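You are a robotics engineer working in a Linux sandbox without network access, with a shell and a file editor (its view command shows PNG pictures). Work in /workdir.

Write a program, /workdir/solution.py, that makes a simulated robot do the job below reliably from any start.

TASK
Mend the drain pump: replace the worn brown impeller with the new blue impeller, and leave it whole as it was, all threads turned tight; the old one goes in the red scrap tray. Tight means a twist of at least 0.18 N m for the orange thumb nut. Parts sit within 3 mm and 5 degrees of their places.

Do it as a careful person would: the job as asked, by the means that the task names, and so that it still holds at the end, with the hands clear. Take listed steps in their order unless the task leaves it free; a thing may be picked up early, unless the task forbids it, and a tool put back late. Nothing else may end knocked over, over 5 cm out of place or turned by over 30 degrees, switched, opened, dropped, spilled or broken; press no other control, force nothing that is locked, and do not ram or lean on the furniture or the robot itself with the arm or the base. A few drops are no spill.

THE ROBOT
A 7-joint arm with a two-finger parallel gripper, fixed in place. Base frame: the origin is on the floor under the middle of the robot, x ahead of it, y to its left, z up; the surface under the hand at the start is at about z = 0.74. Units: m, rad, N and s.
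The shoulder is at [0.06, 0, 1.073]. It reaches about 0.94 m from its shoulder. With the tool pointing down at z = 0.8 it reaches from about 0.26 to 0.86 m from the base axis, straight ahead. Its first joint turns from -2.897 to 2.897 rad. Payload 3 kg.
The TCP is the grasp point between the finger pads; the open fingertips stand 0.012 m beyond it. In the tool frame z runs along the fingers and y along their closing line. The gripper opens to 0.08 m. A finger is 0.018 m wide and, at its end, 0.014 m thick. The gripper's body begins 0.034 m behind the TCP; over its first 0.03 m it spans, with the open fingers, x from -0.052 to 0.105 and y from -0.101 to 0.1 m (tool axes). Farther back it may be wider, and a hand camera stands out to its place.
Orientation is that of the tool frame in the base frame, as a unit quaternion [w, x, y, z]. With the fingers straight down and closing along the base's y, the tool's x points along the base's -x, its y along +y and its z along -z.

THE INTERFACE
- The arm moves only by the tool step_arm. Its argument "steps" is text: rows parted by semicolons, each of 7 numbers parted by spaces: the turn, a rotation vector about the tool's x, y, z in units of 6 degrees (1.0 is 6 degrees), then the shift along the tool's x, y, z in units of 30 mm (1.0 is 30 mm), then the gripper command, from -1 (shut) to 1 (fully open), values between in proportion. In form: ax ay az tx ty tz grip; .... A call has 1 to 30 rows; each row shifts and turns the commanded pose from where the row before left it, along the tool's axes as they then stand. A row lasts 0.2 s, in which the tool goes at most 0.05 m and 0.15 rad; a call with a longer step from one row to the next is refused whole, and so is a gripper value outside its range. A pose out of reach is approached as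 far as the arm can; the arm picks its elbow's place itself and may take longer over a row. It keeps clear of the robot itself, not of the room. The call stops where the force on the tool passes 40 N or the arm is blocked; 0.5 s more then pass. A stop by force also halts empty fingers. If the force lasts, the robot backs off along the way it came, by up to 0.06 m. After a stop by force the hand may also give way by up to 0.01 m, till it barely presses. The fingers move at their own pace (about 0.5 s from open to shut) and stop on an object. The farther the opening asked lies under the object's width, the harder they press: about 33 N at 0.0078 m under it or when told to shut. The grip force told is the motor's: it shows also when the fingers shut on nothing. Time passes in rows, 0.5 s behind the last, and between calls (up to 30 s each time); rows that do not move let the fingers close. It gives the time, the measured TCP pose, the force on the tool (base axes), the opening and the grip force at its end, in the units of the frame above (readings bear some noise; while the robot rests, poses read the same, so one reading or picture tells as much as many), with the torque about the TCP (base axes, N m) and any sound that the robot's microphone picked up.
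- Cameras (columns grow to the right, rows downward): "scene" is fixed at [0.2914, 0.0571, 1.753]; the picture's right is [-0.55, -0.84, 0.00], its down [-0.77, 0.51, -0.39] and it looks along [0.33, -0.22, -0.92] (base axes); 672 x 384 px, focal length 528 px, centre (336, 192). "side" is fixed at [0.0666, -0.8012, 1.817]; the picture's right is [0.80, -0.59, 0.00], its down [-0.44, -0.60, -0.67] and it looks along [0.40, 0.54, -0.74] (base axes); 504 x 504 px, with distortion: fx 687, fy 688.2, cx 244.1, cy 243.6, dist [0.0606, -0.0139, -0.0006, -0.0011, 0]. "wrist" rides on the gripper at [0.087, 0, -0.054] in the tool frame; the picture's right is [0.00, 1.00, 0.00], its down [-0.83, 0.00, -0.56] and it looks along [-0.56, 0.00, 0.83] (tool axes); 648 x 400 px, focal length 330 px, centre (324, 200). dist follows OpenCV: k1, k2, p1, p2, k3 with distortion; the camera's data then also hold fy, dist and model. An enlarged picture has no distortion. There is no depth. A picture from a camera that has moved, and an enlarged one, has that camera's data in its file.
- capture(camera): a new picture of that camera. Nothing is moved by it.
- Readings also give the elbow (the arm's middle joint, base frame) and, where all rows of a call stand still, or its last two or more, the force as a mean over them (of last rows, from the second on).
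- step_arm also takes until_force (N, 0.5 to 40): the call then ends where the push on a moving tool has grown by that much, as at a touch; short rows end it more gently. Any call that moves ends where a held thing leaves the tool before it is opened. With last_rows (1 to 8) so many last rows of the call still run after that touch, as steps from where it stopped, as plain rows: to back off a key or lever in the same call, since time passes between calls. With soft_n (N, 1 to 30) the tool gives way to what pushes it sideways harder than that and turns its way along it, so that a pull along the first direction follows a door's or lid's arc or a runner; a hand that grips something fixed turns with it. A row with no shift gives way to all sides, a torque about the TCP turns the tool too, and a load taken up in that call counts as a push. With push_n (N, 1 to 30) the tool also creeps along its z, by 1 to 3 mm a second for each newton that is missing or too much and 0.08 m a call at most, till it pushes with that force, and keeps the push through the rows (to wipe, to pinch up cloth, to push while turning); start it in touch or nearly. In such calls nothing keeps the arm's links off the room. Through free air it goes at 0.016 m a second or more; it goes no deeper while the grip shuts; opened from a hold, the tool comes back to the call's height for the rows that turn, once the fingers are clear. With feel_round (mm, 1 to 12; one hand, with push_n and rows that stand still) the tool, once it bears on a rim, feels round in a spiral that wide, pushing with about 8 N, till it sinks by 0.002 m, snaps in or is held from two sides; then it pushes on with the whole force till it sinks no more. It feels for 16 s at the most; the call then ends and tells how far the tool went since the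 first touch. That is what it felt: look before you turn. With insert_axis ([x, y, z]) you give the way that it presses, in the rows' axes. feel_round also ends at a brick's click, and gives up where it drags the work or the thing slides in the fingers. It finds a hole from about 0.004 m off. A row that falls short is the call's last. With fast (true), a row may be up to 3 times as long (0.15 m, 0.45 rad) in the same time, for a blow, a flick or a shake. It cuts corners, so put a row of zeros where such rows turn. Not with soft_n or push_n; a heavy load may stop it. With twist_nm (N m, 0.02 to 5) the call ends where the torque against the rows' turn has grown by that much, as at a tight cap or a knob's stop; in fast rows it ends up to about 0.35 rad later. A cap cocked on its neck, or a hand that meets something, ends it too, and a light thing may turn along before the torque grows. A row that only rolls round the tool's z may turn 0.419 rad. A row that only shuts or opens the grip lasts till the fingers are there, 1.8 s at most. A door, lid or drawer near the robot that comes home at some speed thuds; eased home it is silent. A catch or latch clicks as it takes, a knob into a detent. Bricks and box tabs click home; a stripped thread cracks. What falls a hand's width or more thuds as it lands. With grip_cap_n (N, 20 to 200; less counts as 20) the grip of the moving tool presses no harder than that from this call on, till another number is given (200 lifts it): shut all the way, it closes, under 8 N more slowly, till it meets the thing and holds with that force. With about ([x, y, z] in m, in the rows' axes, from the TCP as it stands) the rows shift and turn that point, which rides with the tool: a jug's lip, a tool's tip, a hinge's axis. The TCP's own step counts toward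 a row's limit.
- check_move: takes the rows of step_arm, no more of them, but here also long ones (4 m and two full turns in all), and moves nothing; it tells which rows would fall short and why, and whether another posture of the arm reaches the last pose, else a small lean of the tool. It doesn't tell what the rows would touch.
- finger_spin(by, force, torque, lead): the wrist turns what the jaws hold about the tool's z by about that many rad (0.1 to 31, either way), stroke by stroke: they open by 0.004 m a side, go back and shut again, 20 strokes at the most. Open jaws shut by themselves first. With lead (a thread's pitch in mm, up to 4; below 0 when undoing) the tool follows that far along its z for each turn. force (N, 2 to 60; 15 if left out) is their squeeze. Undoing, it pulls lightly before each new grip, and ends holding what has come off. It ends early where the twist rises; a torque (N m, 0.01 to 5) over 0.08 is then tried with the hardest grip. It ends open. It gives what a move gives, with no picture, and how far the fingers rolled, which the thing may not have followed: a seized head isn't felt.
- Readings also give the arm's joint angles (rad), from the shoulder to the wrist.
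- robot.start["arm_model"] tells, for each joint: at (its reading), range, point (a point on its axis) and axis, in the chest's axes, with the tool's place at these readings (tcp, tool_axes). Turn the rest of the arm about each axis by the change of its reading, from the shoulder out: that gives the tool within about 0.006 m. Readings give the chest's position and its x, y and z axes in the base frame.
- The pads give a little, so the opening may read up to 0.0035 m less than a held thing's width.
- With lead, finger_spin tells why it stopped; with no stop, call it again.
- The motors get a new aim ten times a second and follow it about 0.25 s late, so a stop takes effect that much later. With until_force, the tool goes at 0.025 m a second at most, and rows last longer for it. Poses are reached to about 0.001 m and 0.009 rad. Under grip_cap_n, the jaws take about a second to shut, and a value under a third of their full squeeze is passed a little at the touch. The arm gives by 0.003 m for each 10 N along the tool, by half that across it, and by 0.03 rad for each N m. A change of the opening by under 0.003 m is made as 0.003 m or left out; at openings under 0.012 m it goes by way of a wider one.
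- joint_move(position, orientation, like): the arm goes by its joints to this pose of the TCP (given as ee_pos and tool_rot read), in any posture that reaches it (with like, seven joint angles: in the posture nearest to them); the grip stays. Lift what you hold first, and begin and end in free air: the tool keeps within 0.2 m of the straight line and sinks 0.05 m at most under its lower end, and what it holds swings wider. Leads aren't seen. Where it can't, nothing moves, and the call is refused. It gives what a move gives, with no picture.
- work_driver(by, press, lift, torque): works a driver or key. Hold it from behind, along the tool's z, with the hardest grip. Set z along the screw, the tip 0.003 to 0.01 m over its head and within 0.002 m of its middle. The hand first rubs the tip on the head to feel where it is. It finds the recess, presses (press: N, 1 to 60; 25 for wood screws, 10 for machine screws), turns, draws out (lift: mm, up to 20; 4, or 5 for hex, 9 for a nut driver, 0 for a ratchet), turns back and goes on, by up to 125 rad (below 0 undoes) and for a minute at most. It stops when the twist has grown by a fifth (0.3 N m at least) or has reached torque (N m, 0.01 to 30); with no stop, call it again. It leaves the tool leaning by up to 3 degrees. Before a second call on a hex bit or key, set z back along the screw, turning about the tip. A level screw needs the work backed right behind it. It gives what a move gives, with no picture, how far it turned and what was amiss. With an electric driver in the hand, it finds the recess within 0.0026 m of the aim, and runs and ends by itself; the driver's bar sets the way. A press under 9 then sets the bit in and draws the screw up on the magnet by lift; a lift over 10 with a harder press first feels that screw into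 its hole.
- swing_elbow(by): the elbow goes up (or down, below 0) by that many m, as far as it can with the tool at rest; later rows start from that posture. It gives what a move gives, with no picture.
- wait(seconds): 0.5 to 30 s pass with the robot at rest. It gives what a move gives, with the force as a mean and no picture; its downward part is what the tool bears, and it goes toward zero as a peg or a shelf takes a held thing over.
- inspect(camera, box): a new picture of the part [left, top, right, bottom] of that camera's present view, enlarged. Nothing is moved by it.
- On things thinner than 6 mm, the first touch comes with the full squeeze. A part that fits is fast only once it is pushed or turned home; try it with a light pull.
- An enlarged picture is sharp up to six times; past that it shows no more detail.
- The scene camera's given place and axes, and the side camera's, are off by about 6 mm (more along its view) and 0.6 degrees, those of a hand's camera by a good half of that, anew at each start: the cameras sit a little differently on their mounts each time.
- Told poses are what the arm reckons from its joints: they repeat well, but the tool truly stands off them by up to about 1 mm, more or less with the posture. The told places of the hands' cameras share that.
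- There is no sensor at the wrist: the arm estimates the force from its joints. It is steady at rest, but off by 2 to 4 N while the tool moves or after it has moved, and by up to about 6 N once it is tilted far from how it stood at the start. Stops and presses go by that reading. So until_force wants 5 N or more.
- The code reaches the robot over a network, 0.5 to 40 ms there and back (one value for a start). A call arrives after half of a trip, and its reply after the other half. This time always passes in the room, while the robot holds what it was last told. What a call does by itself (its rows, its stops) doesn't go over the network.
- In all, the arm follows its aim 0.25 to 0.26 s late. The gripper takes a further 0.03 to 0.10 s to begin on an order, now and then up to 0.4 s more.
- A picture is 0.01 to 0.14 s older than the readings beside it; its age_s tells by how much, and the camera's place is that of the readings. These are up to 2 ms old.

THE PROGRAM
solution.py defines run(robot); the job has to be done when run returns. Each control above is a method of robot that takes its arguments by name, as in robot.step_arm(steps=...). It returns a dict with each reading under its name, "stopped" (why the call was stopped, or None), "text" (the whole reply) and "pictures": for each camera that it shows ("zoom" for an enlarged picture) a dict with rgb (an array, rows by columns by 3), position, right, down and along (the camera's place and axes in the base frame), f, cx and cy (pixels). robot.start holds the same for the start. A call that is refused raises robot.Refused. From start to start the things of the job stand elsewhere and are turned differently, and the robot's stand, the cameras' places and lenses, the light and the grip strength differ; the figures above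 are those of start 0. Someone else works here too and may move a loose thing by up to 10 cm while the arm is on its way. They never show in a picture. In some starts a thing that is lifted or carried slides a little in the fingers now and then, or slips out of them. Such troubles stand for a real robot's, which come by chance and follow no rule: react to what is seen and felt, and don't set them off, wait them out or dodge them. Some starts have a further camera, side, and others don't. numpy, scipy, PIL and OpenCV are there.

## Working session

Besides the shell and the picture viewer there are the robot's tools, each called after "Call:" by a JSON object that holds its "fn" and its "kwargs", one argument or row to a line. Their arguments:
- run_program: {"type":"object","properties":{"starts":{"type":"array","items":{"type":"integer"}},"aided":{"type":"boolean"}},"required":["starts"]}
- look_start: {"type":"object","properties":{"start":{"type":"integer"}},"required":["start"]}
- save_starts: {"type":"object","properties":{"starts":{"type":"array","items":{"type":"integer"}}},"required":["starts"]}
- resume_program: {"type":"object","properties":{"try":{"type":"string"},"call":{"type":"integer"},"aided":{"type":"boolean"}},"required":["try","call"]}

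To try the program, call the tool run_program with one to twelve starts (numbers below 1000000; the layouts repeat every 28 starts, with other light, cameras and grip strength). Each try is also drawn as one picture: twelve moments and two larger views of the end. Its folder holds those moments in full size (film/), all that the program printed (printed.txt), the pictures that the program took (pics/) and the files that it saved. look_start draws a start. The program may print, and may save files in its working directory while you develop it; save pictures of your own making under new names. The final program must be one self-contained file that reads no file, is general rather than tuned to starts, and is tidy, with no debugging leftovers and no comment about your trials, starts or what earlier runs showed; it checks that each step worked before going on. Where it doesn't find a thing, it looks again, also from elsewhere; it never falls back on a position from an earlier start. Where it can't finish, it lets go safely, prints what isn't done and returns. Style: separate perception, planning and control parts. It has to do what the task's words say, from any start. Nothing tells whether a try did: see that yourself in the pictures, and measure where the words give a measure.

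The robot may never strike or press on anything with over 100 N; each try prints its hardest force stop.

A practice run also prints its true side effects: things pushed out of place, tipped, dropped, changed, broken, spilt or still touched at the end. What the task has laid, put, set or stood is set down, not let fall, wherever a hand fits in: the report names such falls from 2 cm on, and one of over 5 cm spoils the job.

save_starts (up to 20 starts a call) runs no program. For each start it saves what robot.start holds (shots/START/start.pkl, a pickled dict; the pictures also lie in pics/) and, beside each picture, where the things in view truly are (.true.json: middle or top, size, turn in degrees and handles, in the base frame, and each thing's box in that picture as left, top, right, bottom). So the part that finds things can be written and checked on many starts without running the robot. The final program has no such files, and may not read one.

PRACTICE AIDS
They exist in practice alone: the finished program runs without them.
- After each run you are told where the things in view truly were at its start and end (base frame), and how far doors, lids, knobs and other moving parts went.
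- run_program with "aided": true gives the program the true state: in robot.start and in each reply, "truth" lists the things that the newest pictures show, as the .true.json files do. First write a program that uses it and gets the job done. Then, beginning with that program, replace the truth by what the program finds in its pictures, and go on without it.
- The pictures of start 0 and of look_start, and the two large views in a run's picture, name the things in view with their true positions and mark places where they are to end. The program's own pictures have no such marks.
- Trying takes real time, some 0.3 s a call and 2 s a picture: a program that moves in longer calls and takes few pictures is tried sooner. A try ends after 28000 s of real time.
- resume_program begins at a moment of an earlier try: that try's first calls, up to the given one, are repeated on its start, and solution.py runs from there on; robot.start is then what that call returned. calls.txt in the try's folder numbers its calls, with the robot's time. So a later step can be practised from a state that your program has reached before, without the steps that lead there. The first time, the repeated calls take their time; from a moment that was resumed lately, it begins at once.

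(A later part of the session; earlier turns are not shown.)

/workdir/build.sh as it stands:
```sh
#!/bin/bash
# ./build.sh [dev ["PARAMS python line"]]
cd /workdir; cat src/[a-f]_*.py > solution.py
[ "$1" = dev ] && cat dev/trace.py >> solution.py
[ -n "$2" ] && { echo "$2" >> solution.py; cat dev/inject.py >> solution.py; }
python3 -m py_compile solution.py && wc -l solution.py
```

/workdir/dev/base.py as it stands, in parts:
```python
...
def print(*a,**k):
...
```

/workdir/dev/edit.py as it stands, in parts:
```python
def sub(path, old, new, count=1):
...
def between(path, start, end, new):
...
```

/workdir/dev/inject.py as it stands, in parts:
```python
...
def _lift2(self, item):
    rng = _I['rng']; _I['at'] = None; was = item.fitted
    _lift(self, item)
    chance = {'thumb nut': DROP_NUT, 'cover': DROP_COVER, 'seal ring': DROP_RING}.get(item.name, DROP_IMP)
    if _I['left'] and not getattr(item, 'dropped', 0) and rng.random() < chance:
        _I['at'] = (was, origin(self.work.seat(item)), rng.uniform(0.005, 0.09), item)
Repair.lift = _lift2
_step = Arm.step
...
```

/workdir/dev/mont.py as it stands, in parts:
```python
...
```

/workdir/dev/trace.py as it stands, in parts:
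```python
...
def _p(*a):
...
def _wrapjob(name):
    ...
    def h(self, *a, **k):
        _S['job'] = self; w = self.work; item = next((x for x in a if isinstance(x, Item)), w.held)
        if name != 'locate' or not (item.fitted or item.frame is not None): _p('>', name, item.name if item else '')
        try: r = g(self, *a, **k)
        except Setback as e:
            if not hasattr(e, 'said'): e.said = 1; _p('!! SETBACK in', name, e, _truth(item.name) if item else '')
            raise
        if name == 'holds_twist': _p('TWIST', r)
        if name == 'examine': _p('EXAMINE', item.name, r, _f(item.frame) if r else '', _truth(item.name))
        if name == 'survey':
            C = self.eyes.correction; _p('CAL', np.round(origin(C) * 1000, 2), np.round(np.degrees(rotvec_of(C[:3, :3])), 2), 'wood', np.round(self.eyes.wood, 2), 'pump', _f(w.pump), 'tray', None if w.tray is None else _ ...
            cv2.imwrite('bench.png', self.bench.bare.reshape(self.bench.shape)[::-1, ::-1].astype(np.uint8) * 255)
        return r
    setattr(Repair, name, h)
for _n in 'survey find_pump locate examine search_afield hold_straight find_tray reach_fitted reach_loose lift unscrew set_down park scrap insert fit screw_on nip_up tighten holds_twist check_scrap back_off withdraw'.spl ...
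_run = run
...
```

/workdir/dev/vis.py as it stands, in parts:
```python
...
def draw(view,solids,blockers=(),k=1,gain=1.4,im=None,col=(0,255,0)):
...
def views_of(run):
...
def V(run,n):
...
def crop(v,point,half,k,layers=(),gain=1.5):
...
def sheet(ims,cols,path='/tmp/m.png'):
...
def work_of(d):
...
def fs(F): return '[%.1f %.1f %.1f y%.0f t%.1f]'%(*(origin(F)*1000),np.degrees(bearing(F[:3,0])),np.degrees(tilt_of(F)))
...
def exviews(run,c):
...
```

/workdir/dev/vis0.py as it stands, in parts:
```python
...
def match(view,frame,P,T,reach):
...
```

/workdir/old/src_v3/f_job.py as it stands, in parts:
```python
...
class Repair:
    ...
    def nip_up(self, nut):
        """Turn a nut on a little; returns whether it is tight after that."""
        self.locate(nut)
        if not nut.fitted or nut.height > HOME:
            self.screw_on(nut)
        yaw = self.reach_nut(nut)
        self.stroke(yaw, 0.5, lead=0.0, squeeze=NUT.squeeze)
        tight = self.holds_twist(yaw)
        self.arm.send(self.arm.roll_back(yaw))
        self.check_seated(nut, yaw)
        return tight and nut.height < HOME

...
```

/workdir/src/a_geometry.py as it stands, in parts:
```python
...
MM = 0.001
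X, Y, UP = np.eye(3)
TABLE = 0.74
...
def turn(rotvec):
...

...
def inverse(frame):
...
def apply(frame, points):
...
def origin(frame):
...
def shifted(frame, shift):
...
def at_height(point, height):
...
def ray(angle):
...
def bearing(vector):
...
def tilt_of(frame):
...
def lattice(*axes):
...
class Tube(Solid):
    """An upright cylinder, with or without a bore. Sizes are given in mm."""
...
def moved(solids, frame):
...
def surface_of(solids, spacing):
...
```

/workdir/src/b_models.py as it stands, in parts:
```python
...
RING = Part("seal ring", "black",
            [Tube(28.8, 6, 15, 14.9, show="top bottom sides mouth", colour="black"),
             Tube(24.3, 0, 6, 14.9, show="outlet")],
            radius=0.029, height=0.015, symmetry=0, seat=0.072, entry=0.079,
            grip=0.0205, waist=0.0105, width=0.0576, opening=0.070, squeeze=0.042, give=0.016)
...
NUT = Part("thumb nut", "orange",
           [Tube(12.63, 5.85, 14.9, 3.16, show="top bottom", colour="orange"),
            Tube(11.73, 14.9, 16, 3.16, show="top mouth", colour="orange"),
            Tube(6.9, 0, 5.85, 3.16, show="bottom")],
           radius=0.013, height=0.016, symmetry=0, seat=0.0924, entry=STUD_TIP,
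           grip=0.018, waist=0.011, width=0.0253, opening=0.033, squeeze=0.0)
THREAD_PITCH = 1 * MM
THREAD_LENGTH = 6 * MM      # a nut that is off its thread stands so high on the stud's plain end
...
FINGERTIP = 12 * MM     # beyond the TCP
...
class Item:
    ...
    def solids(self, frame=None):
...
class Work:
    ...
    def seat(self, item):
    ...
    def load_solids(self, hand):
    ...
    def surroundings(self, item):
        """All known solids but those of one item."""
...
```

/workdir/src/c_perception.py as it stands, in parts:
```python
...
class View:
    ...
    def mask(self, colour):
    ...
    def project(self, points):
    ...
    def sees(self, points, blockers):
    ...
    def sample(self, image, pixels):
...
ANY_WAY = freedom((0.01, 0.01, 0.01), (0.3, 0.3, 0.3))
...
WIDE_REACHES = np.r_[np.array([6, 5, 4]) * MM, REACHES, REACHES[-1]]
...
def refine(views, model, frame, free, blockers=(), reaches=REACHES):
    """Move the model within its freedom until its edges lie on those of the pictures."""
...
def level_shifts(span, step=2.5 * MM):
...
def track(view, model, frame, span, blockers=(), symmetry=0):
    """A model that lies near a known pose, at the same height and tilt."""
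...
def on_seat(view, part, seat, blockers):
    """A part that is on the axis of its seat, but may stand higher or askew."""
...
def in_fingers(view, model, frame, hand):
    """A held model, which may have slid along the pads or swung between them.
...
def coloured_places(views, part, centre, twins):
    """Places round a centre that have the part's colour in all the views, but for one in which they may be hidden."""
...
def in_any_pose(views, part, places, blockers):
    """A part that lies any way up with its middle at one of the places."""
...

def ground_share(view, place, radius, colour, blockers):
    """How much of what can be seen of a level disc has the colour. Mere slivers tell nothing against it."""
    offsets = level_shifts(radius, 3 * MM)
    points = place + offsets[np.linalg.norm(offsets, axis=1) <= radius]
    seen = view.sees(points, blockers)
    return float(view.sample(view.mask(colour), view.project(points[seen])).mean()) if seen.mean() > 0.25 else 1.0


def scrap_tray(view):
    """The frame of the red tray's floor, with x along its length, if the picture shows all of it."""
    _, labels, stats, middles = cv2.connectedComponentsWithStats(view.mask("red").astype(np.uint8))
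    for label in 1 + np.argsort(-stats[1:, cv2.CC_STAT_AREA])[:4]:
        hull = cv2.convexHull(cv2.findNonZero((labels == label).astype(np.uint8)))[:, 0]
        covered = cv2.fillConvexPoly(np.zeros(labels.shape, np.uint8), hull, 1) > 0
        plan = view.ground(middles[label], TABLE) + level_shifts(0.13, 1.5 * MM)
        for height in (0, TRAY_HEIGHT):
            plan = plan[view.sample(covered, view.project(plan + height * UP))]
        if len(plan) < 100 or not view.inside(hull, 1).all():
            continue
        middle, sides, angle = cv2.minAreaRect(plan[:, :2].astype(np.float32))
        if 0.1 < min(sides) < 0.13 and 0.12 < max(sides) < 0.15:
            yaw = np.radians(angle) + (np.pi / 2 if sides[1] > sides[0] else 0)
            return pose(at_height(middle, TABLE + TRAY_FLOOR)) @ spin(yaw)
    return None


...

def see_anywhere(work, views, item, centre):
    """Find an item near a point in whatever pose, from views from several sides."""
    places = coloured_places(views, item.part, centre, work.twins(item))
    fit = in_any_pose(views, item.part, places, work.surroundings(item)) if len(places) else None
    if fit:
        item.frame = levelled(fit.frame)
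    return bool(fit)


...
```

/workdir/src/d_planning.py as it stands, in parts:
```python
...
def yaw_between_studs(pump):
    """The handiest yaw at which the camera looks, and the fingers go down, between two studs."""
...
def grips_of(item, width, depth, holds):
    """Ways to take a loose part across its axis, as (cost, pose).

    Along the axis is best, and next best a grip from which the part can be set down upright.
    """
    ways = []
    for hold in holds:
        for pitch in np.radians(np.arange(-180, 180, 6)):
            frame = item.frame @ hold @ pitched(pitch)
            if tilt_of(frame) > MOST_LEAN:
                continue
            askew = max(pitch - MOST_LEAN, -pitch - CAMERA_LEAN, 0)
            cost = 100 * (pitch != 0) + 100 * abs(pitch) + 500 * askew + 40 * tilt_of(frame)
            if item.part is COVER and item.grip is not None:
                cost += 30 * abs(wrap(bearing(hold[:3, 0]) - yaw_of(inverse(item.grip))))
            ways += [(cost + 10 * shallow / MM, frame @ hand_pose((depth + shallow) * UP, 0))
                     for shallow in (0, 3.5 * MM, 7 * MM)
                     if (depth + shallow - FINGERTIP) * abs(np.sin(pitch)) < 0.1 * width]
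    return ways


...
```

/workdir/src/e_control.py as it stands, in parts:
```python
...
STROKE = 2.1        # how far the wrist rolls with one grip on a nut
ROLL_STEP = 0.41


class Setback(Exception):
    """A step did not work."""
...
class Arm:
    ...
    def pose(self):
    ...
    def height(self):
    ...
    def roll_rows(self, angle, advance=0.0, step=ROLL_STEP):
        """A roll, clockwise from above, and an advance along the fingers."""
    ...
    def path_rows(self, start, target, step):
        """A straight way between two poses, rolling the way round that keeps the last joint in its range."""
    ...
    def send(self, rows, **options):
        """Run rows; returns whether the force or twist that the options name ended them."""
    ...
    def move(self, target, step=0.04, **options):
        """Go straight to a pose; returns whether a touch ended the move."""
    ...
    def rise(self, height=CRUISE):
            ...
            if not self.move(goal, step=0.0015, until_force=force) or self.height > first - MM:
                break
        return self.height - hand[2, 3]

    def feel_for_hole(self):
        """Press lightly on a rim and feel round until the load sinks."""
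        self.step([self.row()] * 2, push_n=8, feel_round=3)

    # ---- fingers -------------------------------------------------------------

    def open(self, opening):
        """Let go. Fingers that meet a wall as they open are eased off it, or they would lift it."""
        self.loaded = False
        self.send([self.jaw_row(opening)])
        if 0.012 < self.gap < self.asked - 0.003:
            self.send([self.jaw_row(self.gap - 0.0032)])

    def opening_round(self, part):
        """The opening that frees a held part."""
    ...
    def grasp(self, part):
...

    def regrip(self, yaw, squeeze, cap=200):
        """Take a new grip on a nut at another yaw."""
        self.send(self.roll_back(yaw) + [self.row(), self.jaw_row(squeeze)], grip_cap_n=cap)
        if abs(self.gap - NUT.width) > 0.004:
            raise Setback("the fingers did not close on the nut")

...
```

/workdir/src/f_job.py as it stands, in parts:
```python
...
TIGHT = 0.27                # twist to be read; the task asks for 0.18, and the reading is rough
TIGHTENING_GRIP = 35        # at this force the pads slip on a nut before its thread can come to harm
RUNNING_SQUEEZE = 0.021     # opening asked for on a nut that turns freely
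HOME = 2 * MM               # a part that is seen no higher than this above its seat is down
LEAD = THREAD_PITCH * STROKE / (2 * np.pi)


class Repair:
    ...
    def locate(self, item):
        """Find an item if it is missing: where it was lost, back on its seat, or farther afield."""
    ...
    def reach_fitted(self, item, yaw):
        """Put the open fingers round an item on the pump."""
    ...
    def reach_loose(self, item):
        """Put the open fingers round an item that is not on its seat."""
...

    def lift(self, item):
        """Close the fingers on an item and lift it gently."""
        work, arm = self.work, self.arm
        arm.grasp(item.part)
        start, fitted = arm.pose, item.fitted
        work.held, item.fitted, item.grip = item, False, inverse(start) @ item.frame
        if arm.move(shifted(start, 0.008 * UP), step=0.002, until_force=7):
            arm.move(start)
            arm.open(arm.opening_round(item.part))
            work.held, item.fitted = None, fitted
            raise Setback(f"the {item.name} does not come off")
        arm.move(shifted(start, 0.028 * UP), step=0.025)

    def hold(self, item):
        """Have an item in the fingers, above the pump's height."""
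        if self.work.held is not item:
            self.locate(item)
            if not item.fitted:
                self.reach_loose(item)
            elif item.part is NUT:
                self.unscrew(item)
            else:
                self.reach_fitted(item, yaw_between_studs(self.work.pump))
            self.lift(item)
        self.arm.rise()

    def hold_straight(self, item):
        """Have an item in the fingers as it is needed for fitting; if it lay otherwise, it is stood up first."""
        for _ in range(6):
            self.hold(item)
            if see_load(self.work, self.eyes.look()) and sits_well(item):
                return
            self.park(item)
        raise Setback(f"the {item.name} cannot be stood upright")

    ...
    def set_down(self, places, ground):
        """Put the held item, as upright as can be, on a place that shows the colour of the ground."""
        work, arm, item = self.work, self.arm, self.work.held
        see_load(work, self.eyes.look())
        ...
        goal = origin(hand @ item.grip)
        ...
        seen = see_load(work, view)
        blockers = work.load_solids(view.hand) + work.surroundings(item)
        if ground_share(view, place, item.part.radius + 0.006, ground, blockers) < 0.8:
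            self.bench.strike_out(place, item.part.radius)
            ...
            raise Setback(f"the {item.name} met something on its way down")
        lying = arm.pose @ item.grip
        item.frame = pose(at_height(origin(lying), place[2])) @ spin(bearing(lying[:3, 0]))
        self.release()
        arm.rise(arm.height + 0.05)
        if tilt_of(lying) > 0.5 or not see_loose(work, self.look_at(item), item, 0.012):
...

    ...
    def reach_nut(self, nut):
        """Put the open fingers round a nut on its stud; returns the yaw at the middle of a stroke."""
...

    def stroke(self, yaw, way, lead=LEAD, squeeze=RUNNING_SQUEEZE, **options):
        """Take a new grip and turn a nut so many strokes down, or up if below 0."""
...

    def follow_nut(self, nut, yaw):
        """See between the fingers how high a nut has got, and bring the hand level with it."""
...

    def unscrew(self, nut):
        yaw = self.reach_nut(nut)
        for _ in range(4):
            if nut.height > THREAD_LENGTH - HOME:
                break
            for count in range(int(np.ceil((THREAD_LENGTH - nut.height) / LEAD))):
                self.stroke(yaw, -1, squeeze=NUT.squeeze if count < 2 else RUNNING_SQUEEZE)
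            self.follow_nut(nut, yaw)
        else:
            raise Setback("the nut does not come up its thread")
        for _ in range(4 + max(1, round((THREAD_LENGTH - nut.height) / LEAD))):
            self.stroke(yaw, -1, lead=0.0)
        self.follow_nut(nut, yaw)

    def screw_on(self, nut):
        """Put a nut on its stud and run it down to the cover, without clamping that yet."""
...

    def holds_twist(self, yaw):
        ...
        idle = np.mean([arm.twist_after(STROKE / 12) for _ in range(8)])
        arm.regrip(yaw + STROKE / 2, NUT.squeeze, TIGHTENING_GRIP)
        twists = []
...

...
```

```bash
cd /workdir && cat > /tmp/a.py <<'E'
exec(open('/workdir/dev/vis.py').read())
run='026_start55'
vs=exviews(run,445); w=work_of(vs[0].d); it=w.ring; it.frame=None
c=np.array([0.092,0.665,0.754])
places=coloured_places(vs,RING,at_height(c,TABLE+.04),[])
blk=w.surroundings(it)
fit=in_any_pose(vs,RING,places,blk); print(fs(fit.frame),fit.edges,fit.colour)
def flipped(F,h): return F@pose(h*UP)@pose(rotation=turn(np.pi*X))@pose(-h*UP)
for h in (0.0075,0.009,0.0105):
    f2=refine(vs,RING.solids,flipped(fit.frame,h),ANY_WAY,blk,WIDE_REACHES); print(h,fs(f2.frame),f2.edges,f2.colour,apply(f2.frame,surface_of(RING.solids,3*MM))[:,2].min())
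print(apply(fit.frame,surface_of(RING.solids,3*MM))[:,2].min())
ims=[]
for F in (None,fit.frame,f2.frame):
    for v in vs: ims.append(crop(v,c,40,4,[] if F is None else [(moved(RING.solids,F),(0,255,0))],gain=2.2))
sheet(ims,4)
E
python3 /tmp/a.py; cat dev/exam.py
```

```text
[93.4 665.6 743.5 y-1 t14.6] 0.7679485340288018 0.8155967457499385
0.0075 [89.1 663.2 762.6 y-1 t165.8] 0.5953488372093023 0.7131882202304738 0.741175986579165
0.009 [89.1 663.2 762.6 y-1 t165.8] 0.5944186046511628 0.7131882202304738 0.7411811473420706
0.0105 [89.1 663.2 762.6 y-1 t165.8] 0.598139534883721 0.7131882202304738 0.7411832553243172
0.7374715234211634
exec(open('/workdir/dev/vis.py').read())
import re,os
from multiprocessing import Pool
cases=[]
for f in sorted(sum((glob.glob('runs/%s*/log.txt'%p) for p in sys.argv[2:]),[])):
    run=f.split('/')[1]; last=None
    for l in open(f):
        if 'EXAMINE' in l:
            name=re.search(r'EXAMINE (.*?) (True|False)',l).group(1); tr=l[l.index('[(['):].strip()
            if tr!=last and re.search(sys.argv[1],name): cases.append((run,int(l.split()[1][1:]),name,eval(tr)))
            last=tr
def one(a):
    run,c,name,tr=a; views=exviews(run,c); w=work_of(views[-1].d)
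    item=next(i for i in w.items if i.name==name and i.frame is None and not i.fitted)
    A_=np.zeros((3,3)); b=np.zeros(3)
    for v in views:
        d=unit(v.ground(v.size/2,TABLE)-v.eye); M=np.eye(3)-np.outer(d,d); A_+=M; b+=M@v.eye
    cen=at_height(np.linalg.solve(A_,b),TABLE+.04); t=time.process_time()
    ok=see_anywhere(w,views,item,cen); t=time.process_time()-t
    T=min(tr,key=lambda x:np.linalg.norm(np.array(x[0])-(item.middle if ok else cen)))
    return '%s %d %s %s | truth %s off %.0f | %.0fs'%(run,c,name,fs(item.frame) if ok else None,T,flat_distance(T[0],cen)*1000,t)
with Pool(2) as p:
    for r in p.imap(one,cases): print(r,flush=True)
```

View /tmp/m.png

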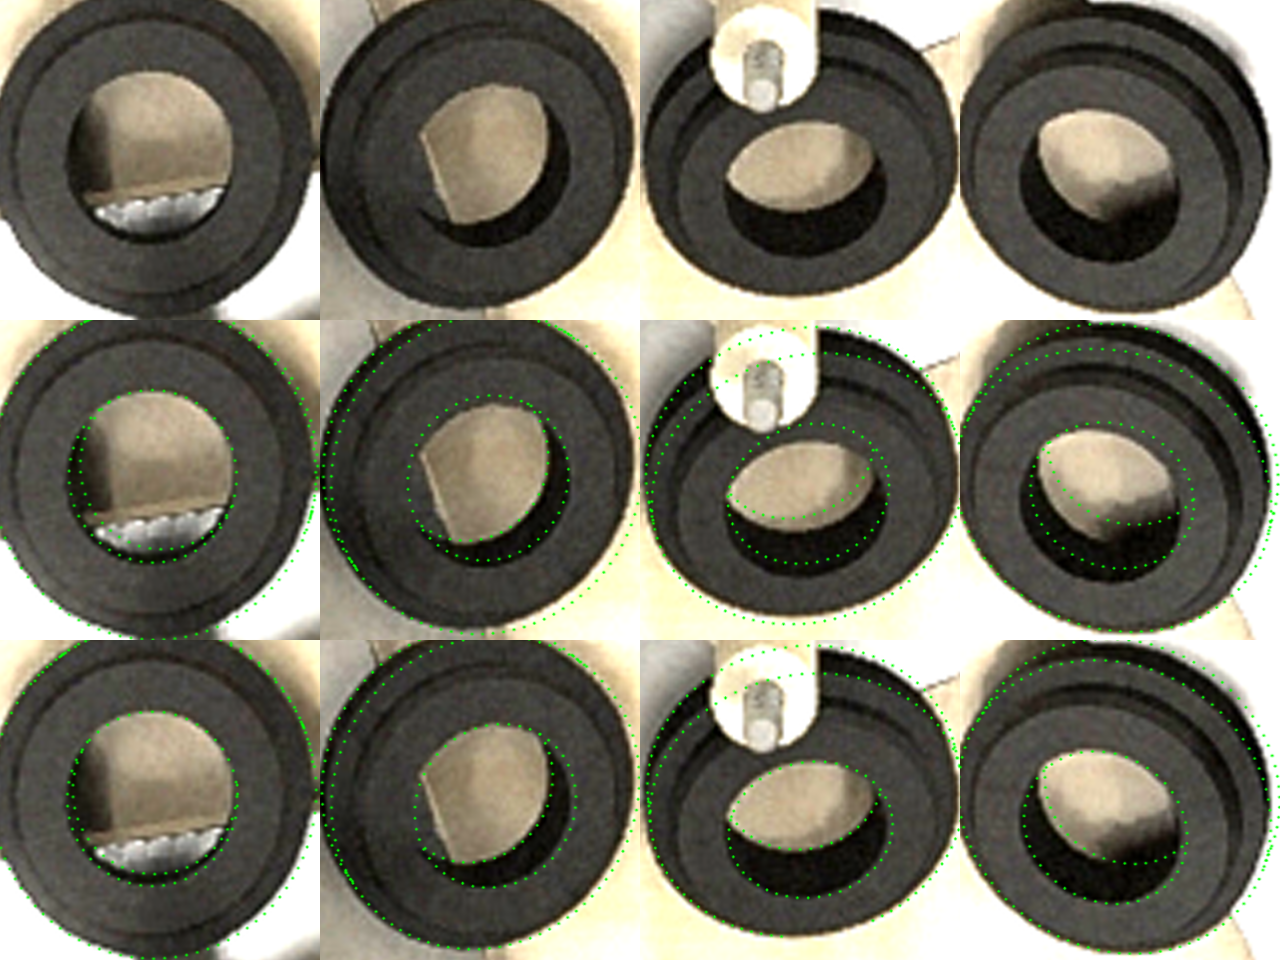

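```bash
cd /workdir && cat > /tmp/a.py <<'E'
exec(open('/workdir/dev/vis.py').read())
run='026_start55'
RING.solids[1].show='outlet bottom'.split(); RING.solids[1].colour='black'
for call,c in ((445,[0.092,0.665,0.754]),(473,[0.092,0.665,0.754]),(531,[0.092,0.665,0.754]),(600,[0.228, 0.483, 0.747])):
    c=np.array(c)
    vs=exviews(run,call); w=work_of(vs[0].d); it=w.ring; it.frame=None
    places=coloured_places(vs,RING,at_height(c,TABLE+.04),[])
    blk=w.surroundings(it)
    fit=in_any_pose(vs,RING,places,blk); print(call,fs(fit.frame),apply(fit.frame,0.0075*UP)*1000,fit.edges,fit.colour, fs(w.pump))
    def flipped(F,h): return F@pose(h*UP)@pose(rotation=turn(np.pi*X))@pose(-h*UP)
    for h in (0.0075,):
        F=flipped(fit.frame,h); F=shifted(F,c-apply(F,0.0075*UP))
        f2=refine(vs,RING.solids,F,ANY_WAY,blk,WIDE_REACHES); print('   ',fs(f2.frame),apply(f2.frame,0.0075*UP)*1000,f2.edges,f2.colour,apply(f2.frame,surface_of(RING.solids,3*MM))[:,2].min())
    if call==445:
        ims=[]
        for F in (fit.frame,f2.frame):
            for v in vs: ims.append(crop(v,c,53,3,[] if F is None else [(moved(RING.solids,F),(0,255,0))],gain=2.2))
    if call==600:
        for v in vs: ims.append(crop(v,c,53,3,[(moved(RING.solids,fit.frame),(0,255,0))],gain=2.2))
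sheet(ims,4)
E
python3 /tmp/a.py
```

```text
445 [89.3 663.1 762.6 y-1 t166.1] [ 90.98 663.7  755.37] 0.5858791581805839 0.8640776699029126 [174.6 700.8 740.0 y15 t0.0]
    [94.2 665.3 742.5 y-1 t14.5] [ 92.44 664.54 749.75] 0.590566037735849 0.8467741935483871 0.7365063204957999
473 [89.4 663.4 762.8 y-1 t166.0] [ 91.1  664.07 755.52] 0.5826028320971005 0.8584474885844748 [174.6 701.0 740.0 y15 t0.0]
    [94.1 665.3 742.4 y-1 t14.3] [ 92.37 664.63 749.71] 0.507532956685499 0.8243045387994143 0.7365537508387623
531 [89.1 663.0 762.8 y105 t166.2] [ 90.83 663.56 755.48] 0.8259751793242512 0.9054036775685904 [174.6 700.7 740.0 y15 t0.0]
    [94.1 665.3 742.7 y105 t15.3] [ 92.32 664.42 749.9 ] 0.5037735849056604 0.8728875826598089 0.7363803198455121
600 [227.4 482.5 756.1 y154 t178.3] [227.28 482.71 748.65] 0.6714944042132982 0.850415512465374 [174.7 700.7 740.0 y15 t0.0]
    [227.3 482.8 735.1 y154 t0.8] [227.3  482.72 742.56] 0.5976702508960573 0.8178571428571428 0.7345542796853408
```

View /tmp/m.png

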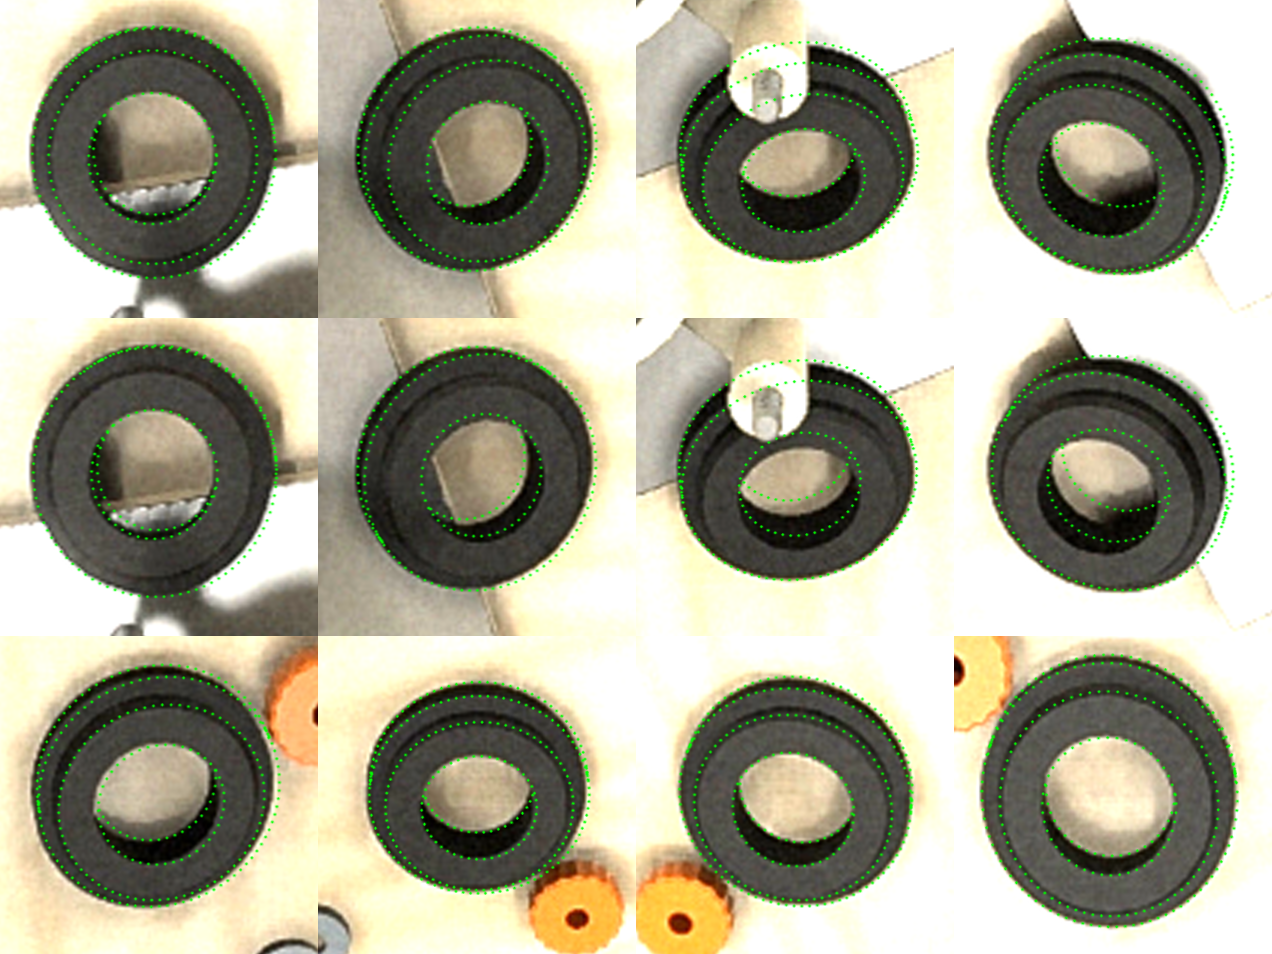

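```bash
cd /workdir && grep -h 'EXAMINE.*True' runs/0[12]*/log.txt | awk '{print}' | grep -E ' t(1[0-9][0-9]|[5-9][0-9])\.' | cut -c1-130 | awk '!s[$4 $5 substr($7,1,3)]++' | head -30; cat > /tmp/b.py <<'E'
exec(open('/workdir/dev/vis.py').read())
import itertools
res={}
for run in ['026_start%d'%s for s in (36,38,40,43,44,45,48,50,52,54)]:
    L=open(f'runs/{run}/log.txt').read().split('\n')
    for l in L:
        m=re.match(r'\s*\S+ c(\d+)\s+(LOAD seal|track 2 |SEAT seal)',l)
        if not m: continue
        n=int(m[1])
        if n not in views_of(run): continue
        v=V(run,n); w=work_of(v.d); out=[]
        for show,col in (('outlet',None),('outlet bottom',None),('outlet bottom','black')):
            RING.solids[1].show=show.split(); RING.solids[1].colour=col
            it=w.ring
            if m[2][0]=='L':
                sq=np.diag([1,min(1,v.gap/RING.width),1,1]); f=in_fingers(v,moved(RING.solids,inverse(it.grip)@sq@it.grip),v.hand@it.grip,v.hand)
            elif m[2][0]=='S': f=on_seat(v,RING,w.seat(it),w.surroundings(it))
            else:
                if it.frame is None: break
                f=track(v,RING.solids,it.frame,0.012,w.surroundings(it))
            out.append((f.edges,f.colour,*(origin(f.frame)*1000)))
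        if out:
            o=np.array(out); o[:,2:]-=o[0,2:]; res.setdefault(m[2]+('%d'%(v.focal<340)),[]).append(o)
for k,r in res.items():
    r=np.array(r); print(k,len(r)); print(' mean',r.mean(0)[:,:2].ravel(),' min',r.min(0)[:,:2].ravel(),' shift',np.abs(r[:,1,2:]).mean(0),np.abs(r[:,1,2:]).max(0))
E
python3 /tmp/b.py
```

```text
 384.6 c209 EXAMINE thumb nut True [466.6 -150.8 867.9 y0.5 t174.4] [([0.436, -0.294, 0.748], -169.0, 0), ([0.466, -0.151, 0.856],
 475.5 c277 EXAMINE thumb nut True [390.9 -366.0 754.4 y154.3 t179.1] [([0.436, -0.294, 0.748], -169.0, 0), ([0.39, -0.364, 0.748]
1156.8 c733 EXAMINE thumb nut True [439.9 -307.9 750.9 y-43.8 t89.9] [([0.555, -0.166, 0.84], -52.0, 0), ([0.444, -0.301, 0.752], 
 748.5 c442 EXAMINE cover True [395.6 -132.1 773.1 y-138.8 t123.8] [([0.419, -0.134, 0.773], 85.0, 124)]
 672.2 c402 EXAMINE worn impeller True [530.2 -226.7 760.5 y10.0 t115.7] [([0.533, -0.211, 0.753], -38.0, 116)]
 863.9 c489 EXAMINE worn impeller True [529.7 -226.5 759.2 y10.0 t115.7] [([0.533, -0.211, 0.753], -38.0, 116)]
 573.3 c314 EXAMINE thumb nut True [366.5 -339.8 757.1 y102.8 t179.6] [([0.448, -0.28, 0.748], -78.0, 0), ([0.52, -0.285, 0.748], 
 637.4 c357 EXAMINE thumb nut True [459.9 78.0 752.7 y41.5 t89.5] [([0.448, -0.28, 0.748], -78.0, 0), ([0.52, -0.285, 0.748], 21.0
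 633.2 c393 EXAMINE worn impeller True [547.6 -345.2 761.7 y-77.6 t115.3] [([0.534, -0.354, 0.753], -31.0, 116)]
 582.0 c27 EXAMINE cover True [101.1 410.8 778.6 y-22.6 t179.9] [([0.095, 0.399, 0.759], -23.0, 180)]
 755.5 c71 EXAMINE worn impeller True [354.8 -149.8 760.7 y-29.6 t114.8] [([0.357, -0.134, 0.753], -29.0, 115)]
 967.1 c600 EXAMINE seal ring True [227.3 482.7 755.9 y102.8 t179.4] [([0.228, 0.483, 0.747], -165.0, 180)]
1087.1 c680 EXAMINE seal ring True [112.9 389.6 756.0 y102.8 t179.7] [([0.114, 0.39, 0.747], -115.0, 180)]
SEAT seal0 20
 mean [0.95 0.97 0.95 0.97 0.95 0.97]  min [0.86 0.91 0.86 0.91 0.86 0.91]  shift [0. 0. 0.] [0. 0. 0.]
LOAD seal1 55
 mean [0.93 0.99 0.92 0.99 0.92 0.99]  min [0.83 0.95 0.83 0.94 0.83 0.93]  shift [0.01 0.01 0.02] [0.15 0.14 0.11]
track 2 0 26
 mean [0.93 0.91 0.93 0.91 0.93 0.91]  min [0.15 0.   0.15 0.   0.15 0.  ]  shift [0. 0. 0.] [0. 0. 0.]
track 2 1 22
 mean [0.97 1.   0.97 1.   0.97 1.  ]  min [0.91 0.96 0.89 0.96 0.89 0.96]  shift [0.03 0.02 0.  ] [0.1  0.06 0.  ]
```

```bash
cd /workdir && cat > /tmp/a.py <<'E'
exec(open('/workdir/dev/vis.py').read())
run='026_start55'
ims=[]
for n,place in ((557,(0.0126,0.6152)),(562,(0.175,0.446)),(659,(0.091,0.409)),(567,(0.025,0.474))):
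    v=V(run,n); w=work_of(v.d); it=w.held
    im=draw(v,w.load_solids(v.hand),gain=1.2)
    p=at_height(place,TABLE); off=level_shifts(0.035,3*MM); P=p+off[np.linalg.norm(off,axis=1)<=0.035]
    seen=v.sees(P,w.load_solids(v.hand)+w.surroundings(it)); ok=v.sample(v.mask('wood'),v.project(P))
    for u,s,o in zip(v.project(P),seen,ok): cv2.circle(im,(int(u[0]),int(u[1])),1,(255,0,0) if not s else (0,255,0) if o else (0,0,255),-1)
    print(n,seen.mean(),ok[seen].mean() if seen.any() else None)
    ims.append(im)
sheet(ims,2)
E
python3 /tmp/a.py
```

```text
557 0.26303854875283444 0.7586206896551724
562 0.41496598639455784 0.5245901639344263
659 0.19047619047619047 1.0
567 0.6054421768707483 0.6329588014981273
```

View /tmp/m.png

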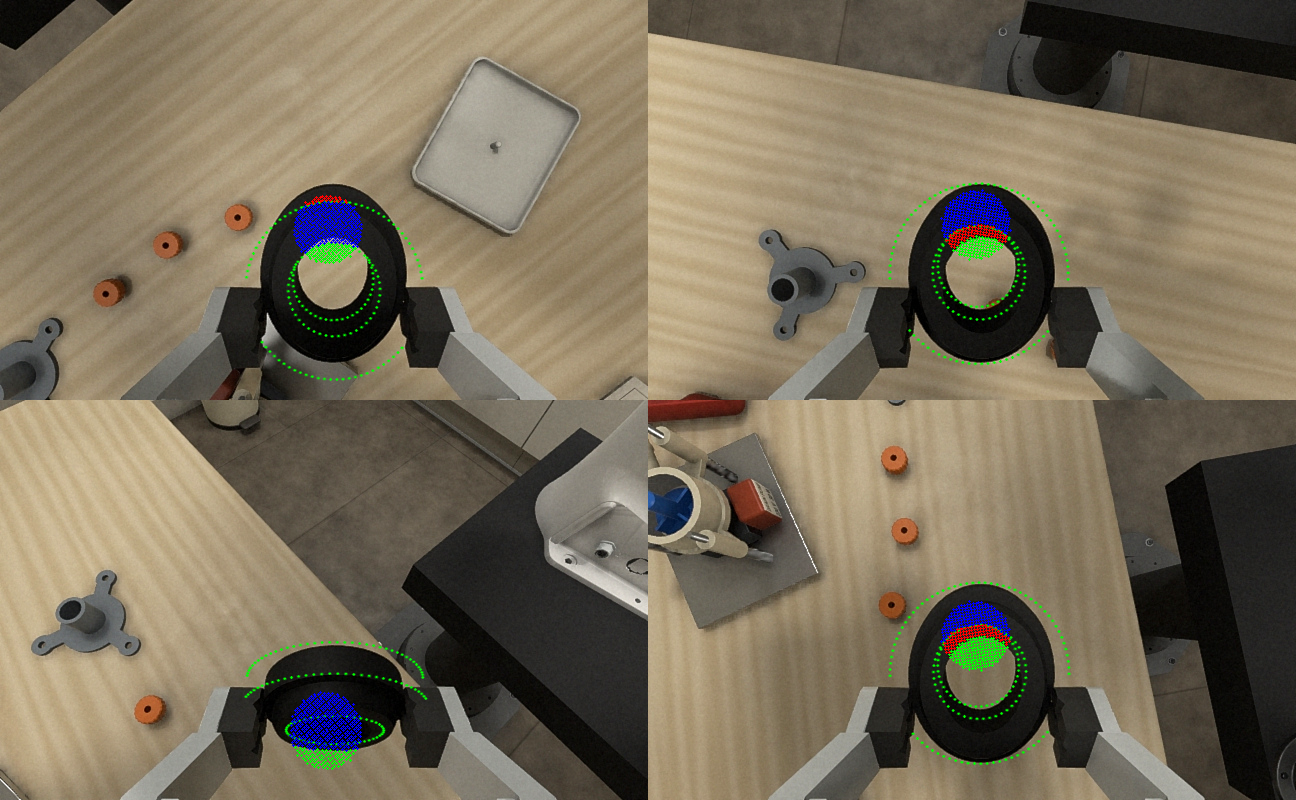

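```bash
cd /workdir && for r in 54 36; do L=$(grep -n 'met something' runs/026_start$r/log.txt | head -1 | cut -d: -f1); grep -n 'LOAD seal' runs/026_start$r/log.txt | head -2 | cut -c1-160;  sed -n "$((L-17)),$((L+14))p" runs/026_start$r/log.txt | cut -c1-210; echo; done
```

```text
414: 574.2 c331    LOAD seal ring True [0.52 0.26 1.19] tilt [-0.   0.2] [([0.631, -0.152, 0.901], -129.0, 0)]
419: 577.2 c334    LOAD seal ring True [0.54 0.12 1.07] tilt [-0.1  0.2] [([0.394, -0.21, 0.901], -99.0, 1)]
 654.5 c405    SEAT new impeller True 0.2 [([0.632, -0.152, 0.815], -20.0, 0)]
 654.5 c405 > fit seal ring
 654.5 c405 > insert seal ring
 654.5 c405 > hold_straight seal ring
 654.5 c405 > reach_loose seal ring
 654.5 c405    PLAN 0.074 ('at', array([ 0.395 , -0.2084,  0.7605]), 'lean 0 wrist -0.4 cost 0') 0.1s
 657.2 c406     arm 7  [0.3942, -0.2085, 0.9157] F [1.8, 0.6, -1.6] Mz 0.16 gap 0.0257 0.0 q7 -0.483 el 0.03 
 657.9 c407     arm 1  [0.3949, -0.2075, 0.9156] F [2.7, 0.3, -0.9] Mz 0.18 gap 0.0257 0.2 q7 -0.471 el 0.03 
 657.9 c408    look 408 f790
 657.9 c408     track 2 [394.9 -208.4 740.0 y-100.8 t0.0] e0.99 c0.98 0.1s
 657.9 c408    PLAN 0.074 ('at', array([ 0.3949, -0.2084,  0.7605]), 'lean 0 wrist -0.4 cost 0') 0.1s
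 659.1 c409     arm 1  [0.395, -0.2075, 0.9151] F [1.7, -0.1, -0.9] Mz 0.19 gap 0.074 0.1 q7 -0.471 el 0.03 
 660.7 c410     arm 5  [0.3955, -0.2091, 0.7891] F [1.0, 1.9, -0.6] Mz 0.2 gap 0.074 0.2 q7 -0.08 el -0.04 
 661.4 c411     arm 1 {'until_force': 8} [0.3947, -0.2085, 0.7887] F [0.5, 1.8, -0.1] Mz 0.18 gap 0.074 0.0 q7 -0.094 el -0.04 
 663.8 c412     arm 8 {'until_force': 8} [0.395, -0.2087, 0.765] F [-0.2, -0.2, 1.9] Mz 0.15 gap 0.0739 0.0 q7 -0.045 el -0.04 STOP stopped in row 8: the force on the tool changed by as much as was aske
 664.5 c413     arm 1  [0.3949, -0.2083, 0.767] F [1.7, 1.0, -1.7] Mz 0.03 gap 0.074 0.1 q7 -0.038 el -0.04 
 666.0 c414     arm 5 {'until_force': 8} [0.3951, -0.2091, 0.7653] F [1.5, -0.2, 1.6] Mz 0.12 gap 0.0739 0.1 q7 -0.044 el -0.04 STOP stopped in row 5: the force on the tool changed by as much as was aske
 666.0 c414 !! SETBACK in reach_loose the fingers met something on their way down [([0.393, -0.135, 0.747], -92.0, 1)]
 666.0 c414 > back_off 
 666.8 c415     arm 1  [0.3949, -0.2088, 0.7654] F [2.5, -1.9, 1.7] Mz 0.07 gap 0.0738 0.1 q7 -0.037 el -0.04 
 668.3 c416     arm 5  [0.3954, -0.2069, 0.9141] F [-0.2, 0.2, -0.7] Mz 0.02 gap 0.074 0.1 q7 -0.489 el 0.03 
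 668.3 c416 > fit seal ring
 668.3 c416 > insert seal ring
 668.3 c416 > hold_straight seal ring
 668.3 c416 > reach_loose seal ring
 668.3 c416    PLAN 0.074 ('at', array([ 0.3949, -0.2084,  0.7605]), 'lean 0 wrist -0.1 cost 0') 0.1s
 669.6 c417     arm 3  [0.3949, -0.2089, 0.9148] F [2.0, 0.3, -1.6] Mz 0.04 gap 0.074 0.0 q7 -0.819 el 0.03 
 670.4 c418     arm 1  [0.3949, -0.209, 0.915] F [2.0, 0.3, -1.6] Mz 0.03 gap 0.074 0.1 q7 -0.815 el 0.03 
 670.4 c419    look 419 f790
 670.4 c419     track 2 [405.3 -192.0 740.0 y-100.8 t0.0] e0.18 c0.04 0.2s
 670.4 c419 !! SETBACK in reach_loose the seal ring is not where it was [([0.393, -0.135, 0.747], -92.0, 0)]
 670.4 c419 > back_off 

419: 566.2 c336    LOAD seal ring True [ 0.15 -0.21  1.19] tilt [ 0.1 -0.2] [([0.229, 0.704, 0.901], 41.0, 0)]
424: 568.9 c339    LOAD seal ring True [ 0.17 -0.24  1.06] tilt [-0.  -0.3] [([0.044, 0.652, 0.901], 20.0, 0)]
 648.6 c411    SEAT new impeller True -0.52 [([0.229, 0.704, 0.815], 51.0, 0)]
 648.6 c411 > fit seal ring
 648.6 c411 > insert seal ring
 648.6 c411 > hold_straight seal ring
 648.6 c411 > reach_loose seal ring
 648.6 c411    PLAN 0.074 ('at', array([0.0436, 0.6515, 0.7605]), 'lean 0 wrist -0.5 cost 0') 0.1s
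 650.9 c412     arm 5  [0.0437, 0.6503, 0.9154] F [-2.3, 0.7, -0.2] Mz 0.06 gap 0.026 0.1 q7 -0.105 el -0.06 
 651.6 c413     arm 1  [0.0429, 0.6519, 0.9139] F [-1.4, -0.9, -1.3] Mz 0.13 gap 0.026 0.1 q7 -0.119 el -0.06 
 651.6 c414    look 414 f790
 651.6 c414     track 2 [43.6 651.6 740.0 y19.9 t0.0] e1.00 c0.99 0.1s
 651.6 c414    PLAN 0.074 ('at', array([0.0436, 0.6516, 0.7605]), 'lean 0 wrist -0.5 cost 0') 0.1s
 653.0 c415     arm 1  [0.0431, 0.6519, 0.9142] F [-1.3, -1.1, -1.0] Mz 0.12 gap 0.0731 0.0 q7 -0.119 el -0.06 
 654.6 c416     arm 5  [0.0434, 0.652, 0.7895] F [-1.0, -2.0, 1.2] Mz 0.19 gap 0.0731 0.0 q7 -0.042 el -0.07 
 655.3 c417     arm 1 {'until_force': 8} [0.0446, 0.6515, 0.7881] F [-0.6, -2.1, 0.9] Mz 0.13 gap 0.0731 0.1 q7 -0.042 el -0.07 
 657.4 c418     arm 7 {'until_force': 8} [0.0437, 0.6519, 0.7662] F [-2.0, -0.7, 2.3] Mz 0.03 gap 0.0732 0.6 q7 -0.03 el -0.07 STOP stopped in row 7: the force on the tool changed by as much as was aske
 658.1 c419     arm 1  [0.0436, 0.6515, 0.7694] F [-3.1, -0.3, 1.9] Mz 0.02 gap 0.0731 0.0 q7 -0.031 el -0.07 
 660.1 c420     arm 6 {'until_force': 8} [0.0437, 0.6519, 0.7653] F [-3.1, -1.4, 4.4] Mz -0.11 gap 0.0731 0.2 q7 -0.012 el -0.07 STOP stopped in row 6: the force on the tool changed by as much as was aske
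 660.1 c420 !! SETBACK in reach_loose the fingers met something on their way down [([0.089, 0.704, 0.747], 35.0, 0)]
 660.1 c420 > back_off 
 660.8 c421     arm 1  [0.0436, 0.6514, 0.7655] F [-2.1, -1.2, 3.8] Mz -0.02 gap 0.0732 1.0 q7 -0.014 el -0.07 
 662.3 c422     arm 5  [0.0445, 0.6517, 0.9137] F [-1.6, -1.3, -0.7] Mz -0.01 gap 0.0731 0.0 q7 -0.101 el -0.06 
 662.3 c422 > fit seal ring
 662.3 c422 > insert seal ring
 662.3 c422 > hold_straight seal ring
 662.3 c422 > reach_loose seal ring
 662.3 c422    PLAN 0.074 ('at', array([0.0436, 0.6516, 0.7605]), 'lean 0 wrist -0.1 cost 0') 0.1s
 663.6 c423     arm 3  [0.0435, 0.6519, 0.9152] F [-0.4, 0.7, 1.9] Mz 0.01 gap 0.0731 0.1 q7 -0.438 el -0.07 
 664.4 c424     arm 1  [0.0435, 0.6519, 0.9151] F [-0.6, 0.8, 2.0] Mz 0.04 gap 0.0731 0.1 q7 -0.436 el -0.07 
 664.4 c425    look 425 f795
 664.4 c425     track 2 [59.0 666.9 740.0 y19.9 t0.0] e0.29 c0.16 0.2s
 664.4 c425 !! SETBACK in reach_loose the seal ring is not where it was [([0.089, 0.704, 0.747], 34.0, 0)]
 664.4 c425 > back_off 
```

```bash
cd /workdir && cat > /tmp/e.py <<'E'
exec(open('/workdir/dev/edit.py').read())
sub(B,'Tube(24.3, 0, 6, 14.9, show="outlet")]','Tube(24.3, 0, 6, 14.9, show="bottom outlet", colour="black")]')

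sub(D,"""                     if (depth + shallow - FINGERTIP) * abs(np.sin(pitch)) < 0.1 * width]""",
"""                     if depth + shallow < FINGERTIP + 4 * MM
                     and (depth + shallow - FINGERTIP) * abs(np.sin(pitch)) < 0.1 * width]""")

sub(E,"""ROLL_STEP = 0.41
""","""ROLL_STEP = 0.41
NUT_GRIP = 35       # at this force the pads slip on a nut before its thread can come to harm
""")
sub(E,"""    def regrip(self, yaw, squeeze, cap=200):""","""    def regrip(self, yaw, squeeze):""")
sub(E,"grip_cap_n=cap)","grip_cap_n=NUT_GRIP)")
sub(E,"""    # ---- fingers ---""","""    def trundle(self, way):
        \"\"\"Roll a ring that stands on its edge between the pads, by pressing it on the table and going on.\"\"\"
        pressed = shifted(self.pose, -2.5 * MM * UP)
        self.send(self.path_rows(self.pose, pressed, MM) + self.path_rows(pressed, shifted(pressed, way), 2 * MM))

    # ---- fingers ---""")

sub(F,"""TIGHTENING_GRIP = 35        # at this force the pads slip on a nut before its thread can come to harm
""","")
sub(F,"""LEAD = THREAD_PITCH * STROKE / (2 * np.pi)
""","""LEAD = THREAD_PITCH * STROKE / (2 * np.pi)      # how far a nut goes in one stroke
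""")
between(F,"    def lift(self, item):","    def hold_straight(self, item):",'''    def lift(self, item):
        """Close the fingers on an item and lift it; returns False if it withstands a light pull."""
        work, arm = self.work, self.arm
        arm.grasp(item.part)
        start, fitted = arm.pose, item.fitted
        work.held, item.fitted, item.grip = item, False, inverse(start) @ item.frame
        if arm.move(shifted(start, 0.008 * UP), step=0.002, until_force=7):
            arm.move(start)
            arm.open(arm.opening_round(item.part))
            work.held, item.fitted = None, fitted
            return False
        arm.move(shifted(start, 0.028 * UP), step=0.025)
        return True

    def pick_up(self, item):
        if item.fitted:
            self.reach_fitted(item, yaw_between_studs(self.work.pump))
        else:
            self.reach_loose(item)
        if not self.lift(item):
            raise Setback(f"the {item.name} does not come off")

    def hold(self, item):
        """Have an item in the fingers, above the pump's height."""
        if self.work.held is not item:
            self.locate(item)
            if item.fitted and item.part is NUT:
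                self.unscrew(item)
            else:
                self.pick_up(item)
        self.arm.rise()

''')
sub(F,"""        blockers = work.load_solids(view.hand) + work.surroundings(item)
        if ground_share(view, place, item.part.radius + 0.006, ground, blockers) < 0.8:""",
"""        if not see_bare(work, view, place, ground):""")
sub(F,"""        lying = arm.pose @ item.grip
""","""        lying = arm.pose @ item.grip
        if item.part is RING and tilt_of(lying) > 1.2:
            arm.trundle(-0.02 * ray(bearing(lying[:3, 2])))
""")
between(C,"def ground_share(","def scrap_tray(","")
sub(C,"def see_anywhere(",'''def see_bare(work, view, place, colour):
    """Whether a place for the held item shows the ground's colour. Mere slivers tell nothing against it."""
    radius = work.held.part.radius + 0.006
    offsets = level_shifts(radius, 3 * MM)
    points = place + offsets[np.linalg.norm(offsets, axis=1) <= radius]
    load = [solid for shift in lattice(*[[-2 * MM, 2 * MM]] * 3) for solid in work.load_solids(view.hand @ pose(shift))]
    seen = view.sees(points, load + work.surroundings(work.held))
    return seen.mean() < 0.25 or view.sample(view.mask(colour), view.project(points[seen])).mean() > 0.8


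def see_anywhere(''')
between(F,"    def stroke(self","    def follow_nut(",'''    def stroke(self, yaw, way, lead=LEAD / 2, squeeze=RUNNING_SQUEEZE, **options):
        """Take a new grip and turn a nut so many strokes down, or up if below 0.

        The hand overshoots so short an advance, and is therefore told only half of the nut's.
        """
        self.arm.regrip(yaw + way * STROKE / 2, squeeze)
        self.arm.send(self.arm.roll_rows(way * STROKE, way * lead), **options)

''')
between(F,"    def unscrew(self","    def screw_on(",'''    def unscrew(self, nut):
        """Turn a nut up its thread until a light pull takes it off."""
        yaw = self.reach_nut(nut)
        for _ in range(5):
            if nut.height > THREAD_LENGTH - HOME and self.lift(nut):
                return
            for count in range(2 + max(0, round((THREAD_LENGTH - nut.height) / LEAD))):
                self.stroke(yaw, -1, squeeze=NUT.squeeze if count < 2 else RUNNING_SQUEEZE)
            self.follow_nut(nut, yaw)
        raise Setback("the nut does not come off its thread")

''')
sub(F,"NUT.squeeze, TIGHTENING_GRIP)","NUT.squeeze)")
sub(T,"'survey find_pump","'pick_up survey find_pump")
sub(T,"        if name == 'holds_twist'","        if name == 'lift' and not r: _p('!! HOLDS FAST', item.name)\n        if name == 'holds_twist'")
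E
cat dev/edit.py; python3 /tmp/e.py && sed -i 's/    _lift(self, item)$/    if not _lift(self, item): return False/; s/^Repair.lift = _lift2/    return True\nRepair.lift = _lift2/' dev/inject.py && sed -n 3,14p dev/inject.py && grep -n ground_share src/*.py dev/trace.py; ./build.sh; sed -n '590,602p' runs/026_start55/calls.txt
```

```text
def sub(path, old, new, count=1):
    s=open(path).read(); assert s.count(old)>=1, (path, old[:60])
    if count==1: assert s.count(old)==1, (path, 'many', old[:60])
    open(path,'w').write(s.replace(old,new))
def between(path, start, end, new):
    s=open(path).read(); i=s.index(start); j=s.index(end,i) if end else len(s); open(path,'w').write(s[:i]+new+s[j:])
A,B,C,D,E,F=['/workdir/src/'+n for n in ('a_geometry.py','b_models.py','c_perception.py','d_planning.py','e_control.py','f_job.py')]
T='/workdir/dev/trace.py'
_I = dict(rng=None, at=None, left=3)
_lift = Repair.lift
def _lift2(self, item):
    rng = _I['rng']; _I['at'] = None; was = item.fitted
    if not _lift(self, item): return False
    chance = {'thumb nut': DROP_NUT, 'cover': DROP_COVER, 'seal ring': DROP_RING}.get(item.name, DROP_IMP)
    if _I['left'] and not getattr(item, 'dropped', 0) and rng.random() < chance:
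        _I['at'] = (was, origin(self.work.seat(item)), rng.uniform(0.005, 0.09), item)
    return True
Repair.lift = _lift2
_step = Arm.step
def _step2(self, rows, **o):
2013 solution.py
590 956.6 s step_arm
591 956.7 s inspect
592 959.4 s step_arm
593 960.1 s step_arm
594 960.2 s inspect
595 962.9 s step_arm
596 963.6 s step_arm
597 963.7 s inspect
598 966.4 s step_arm
599 967.1 s step_arm
600 967.1 s inspect
601 974.2 s step_arm
602 975.7 s step_arm
```

```bash
cd /workdir && python3 dev/mkresume.py 026_start55 591 'w.ring.near=np.array([0.228,0.483,0.75])
print(job.persist(job.fit,(w.ring,)))' && tail -5 solution.py | cut -c1-200
```

```text
2104 solution.py
    job.map_table()
    w.ring.near=np.array([0.228,0.483,0.75])
    print(job.persist(job.fit,(w.ring,)))
    job.withdraw()
_run=_go
```

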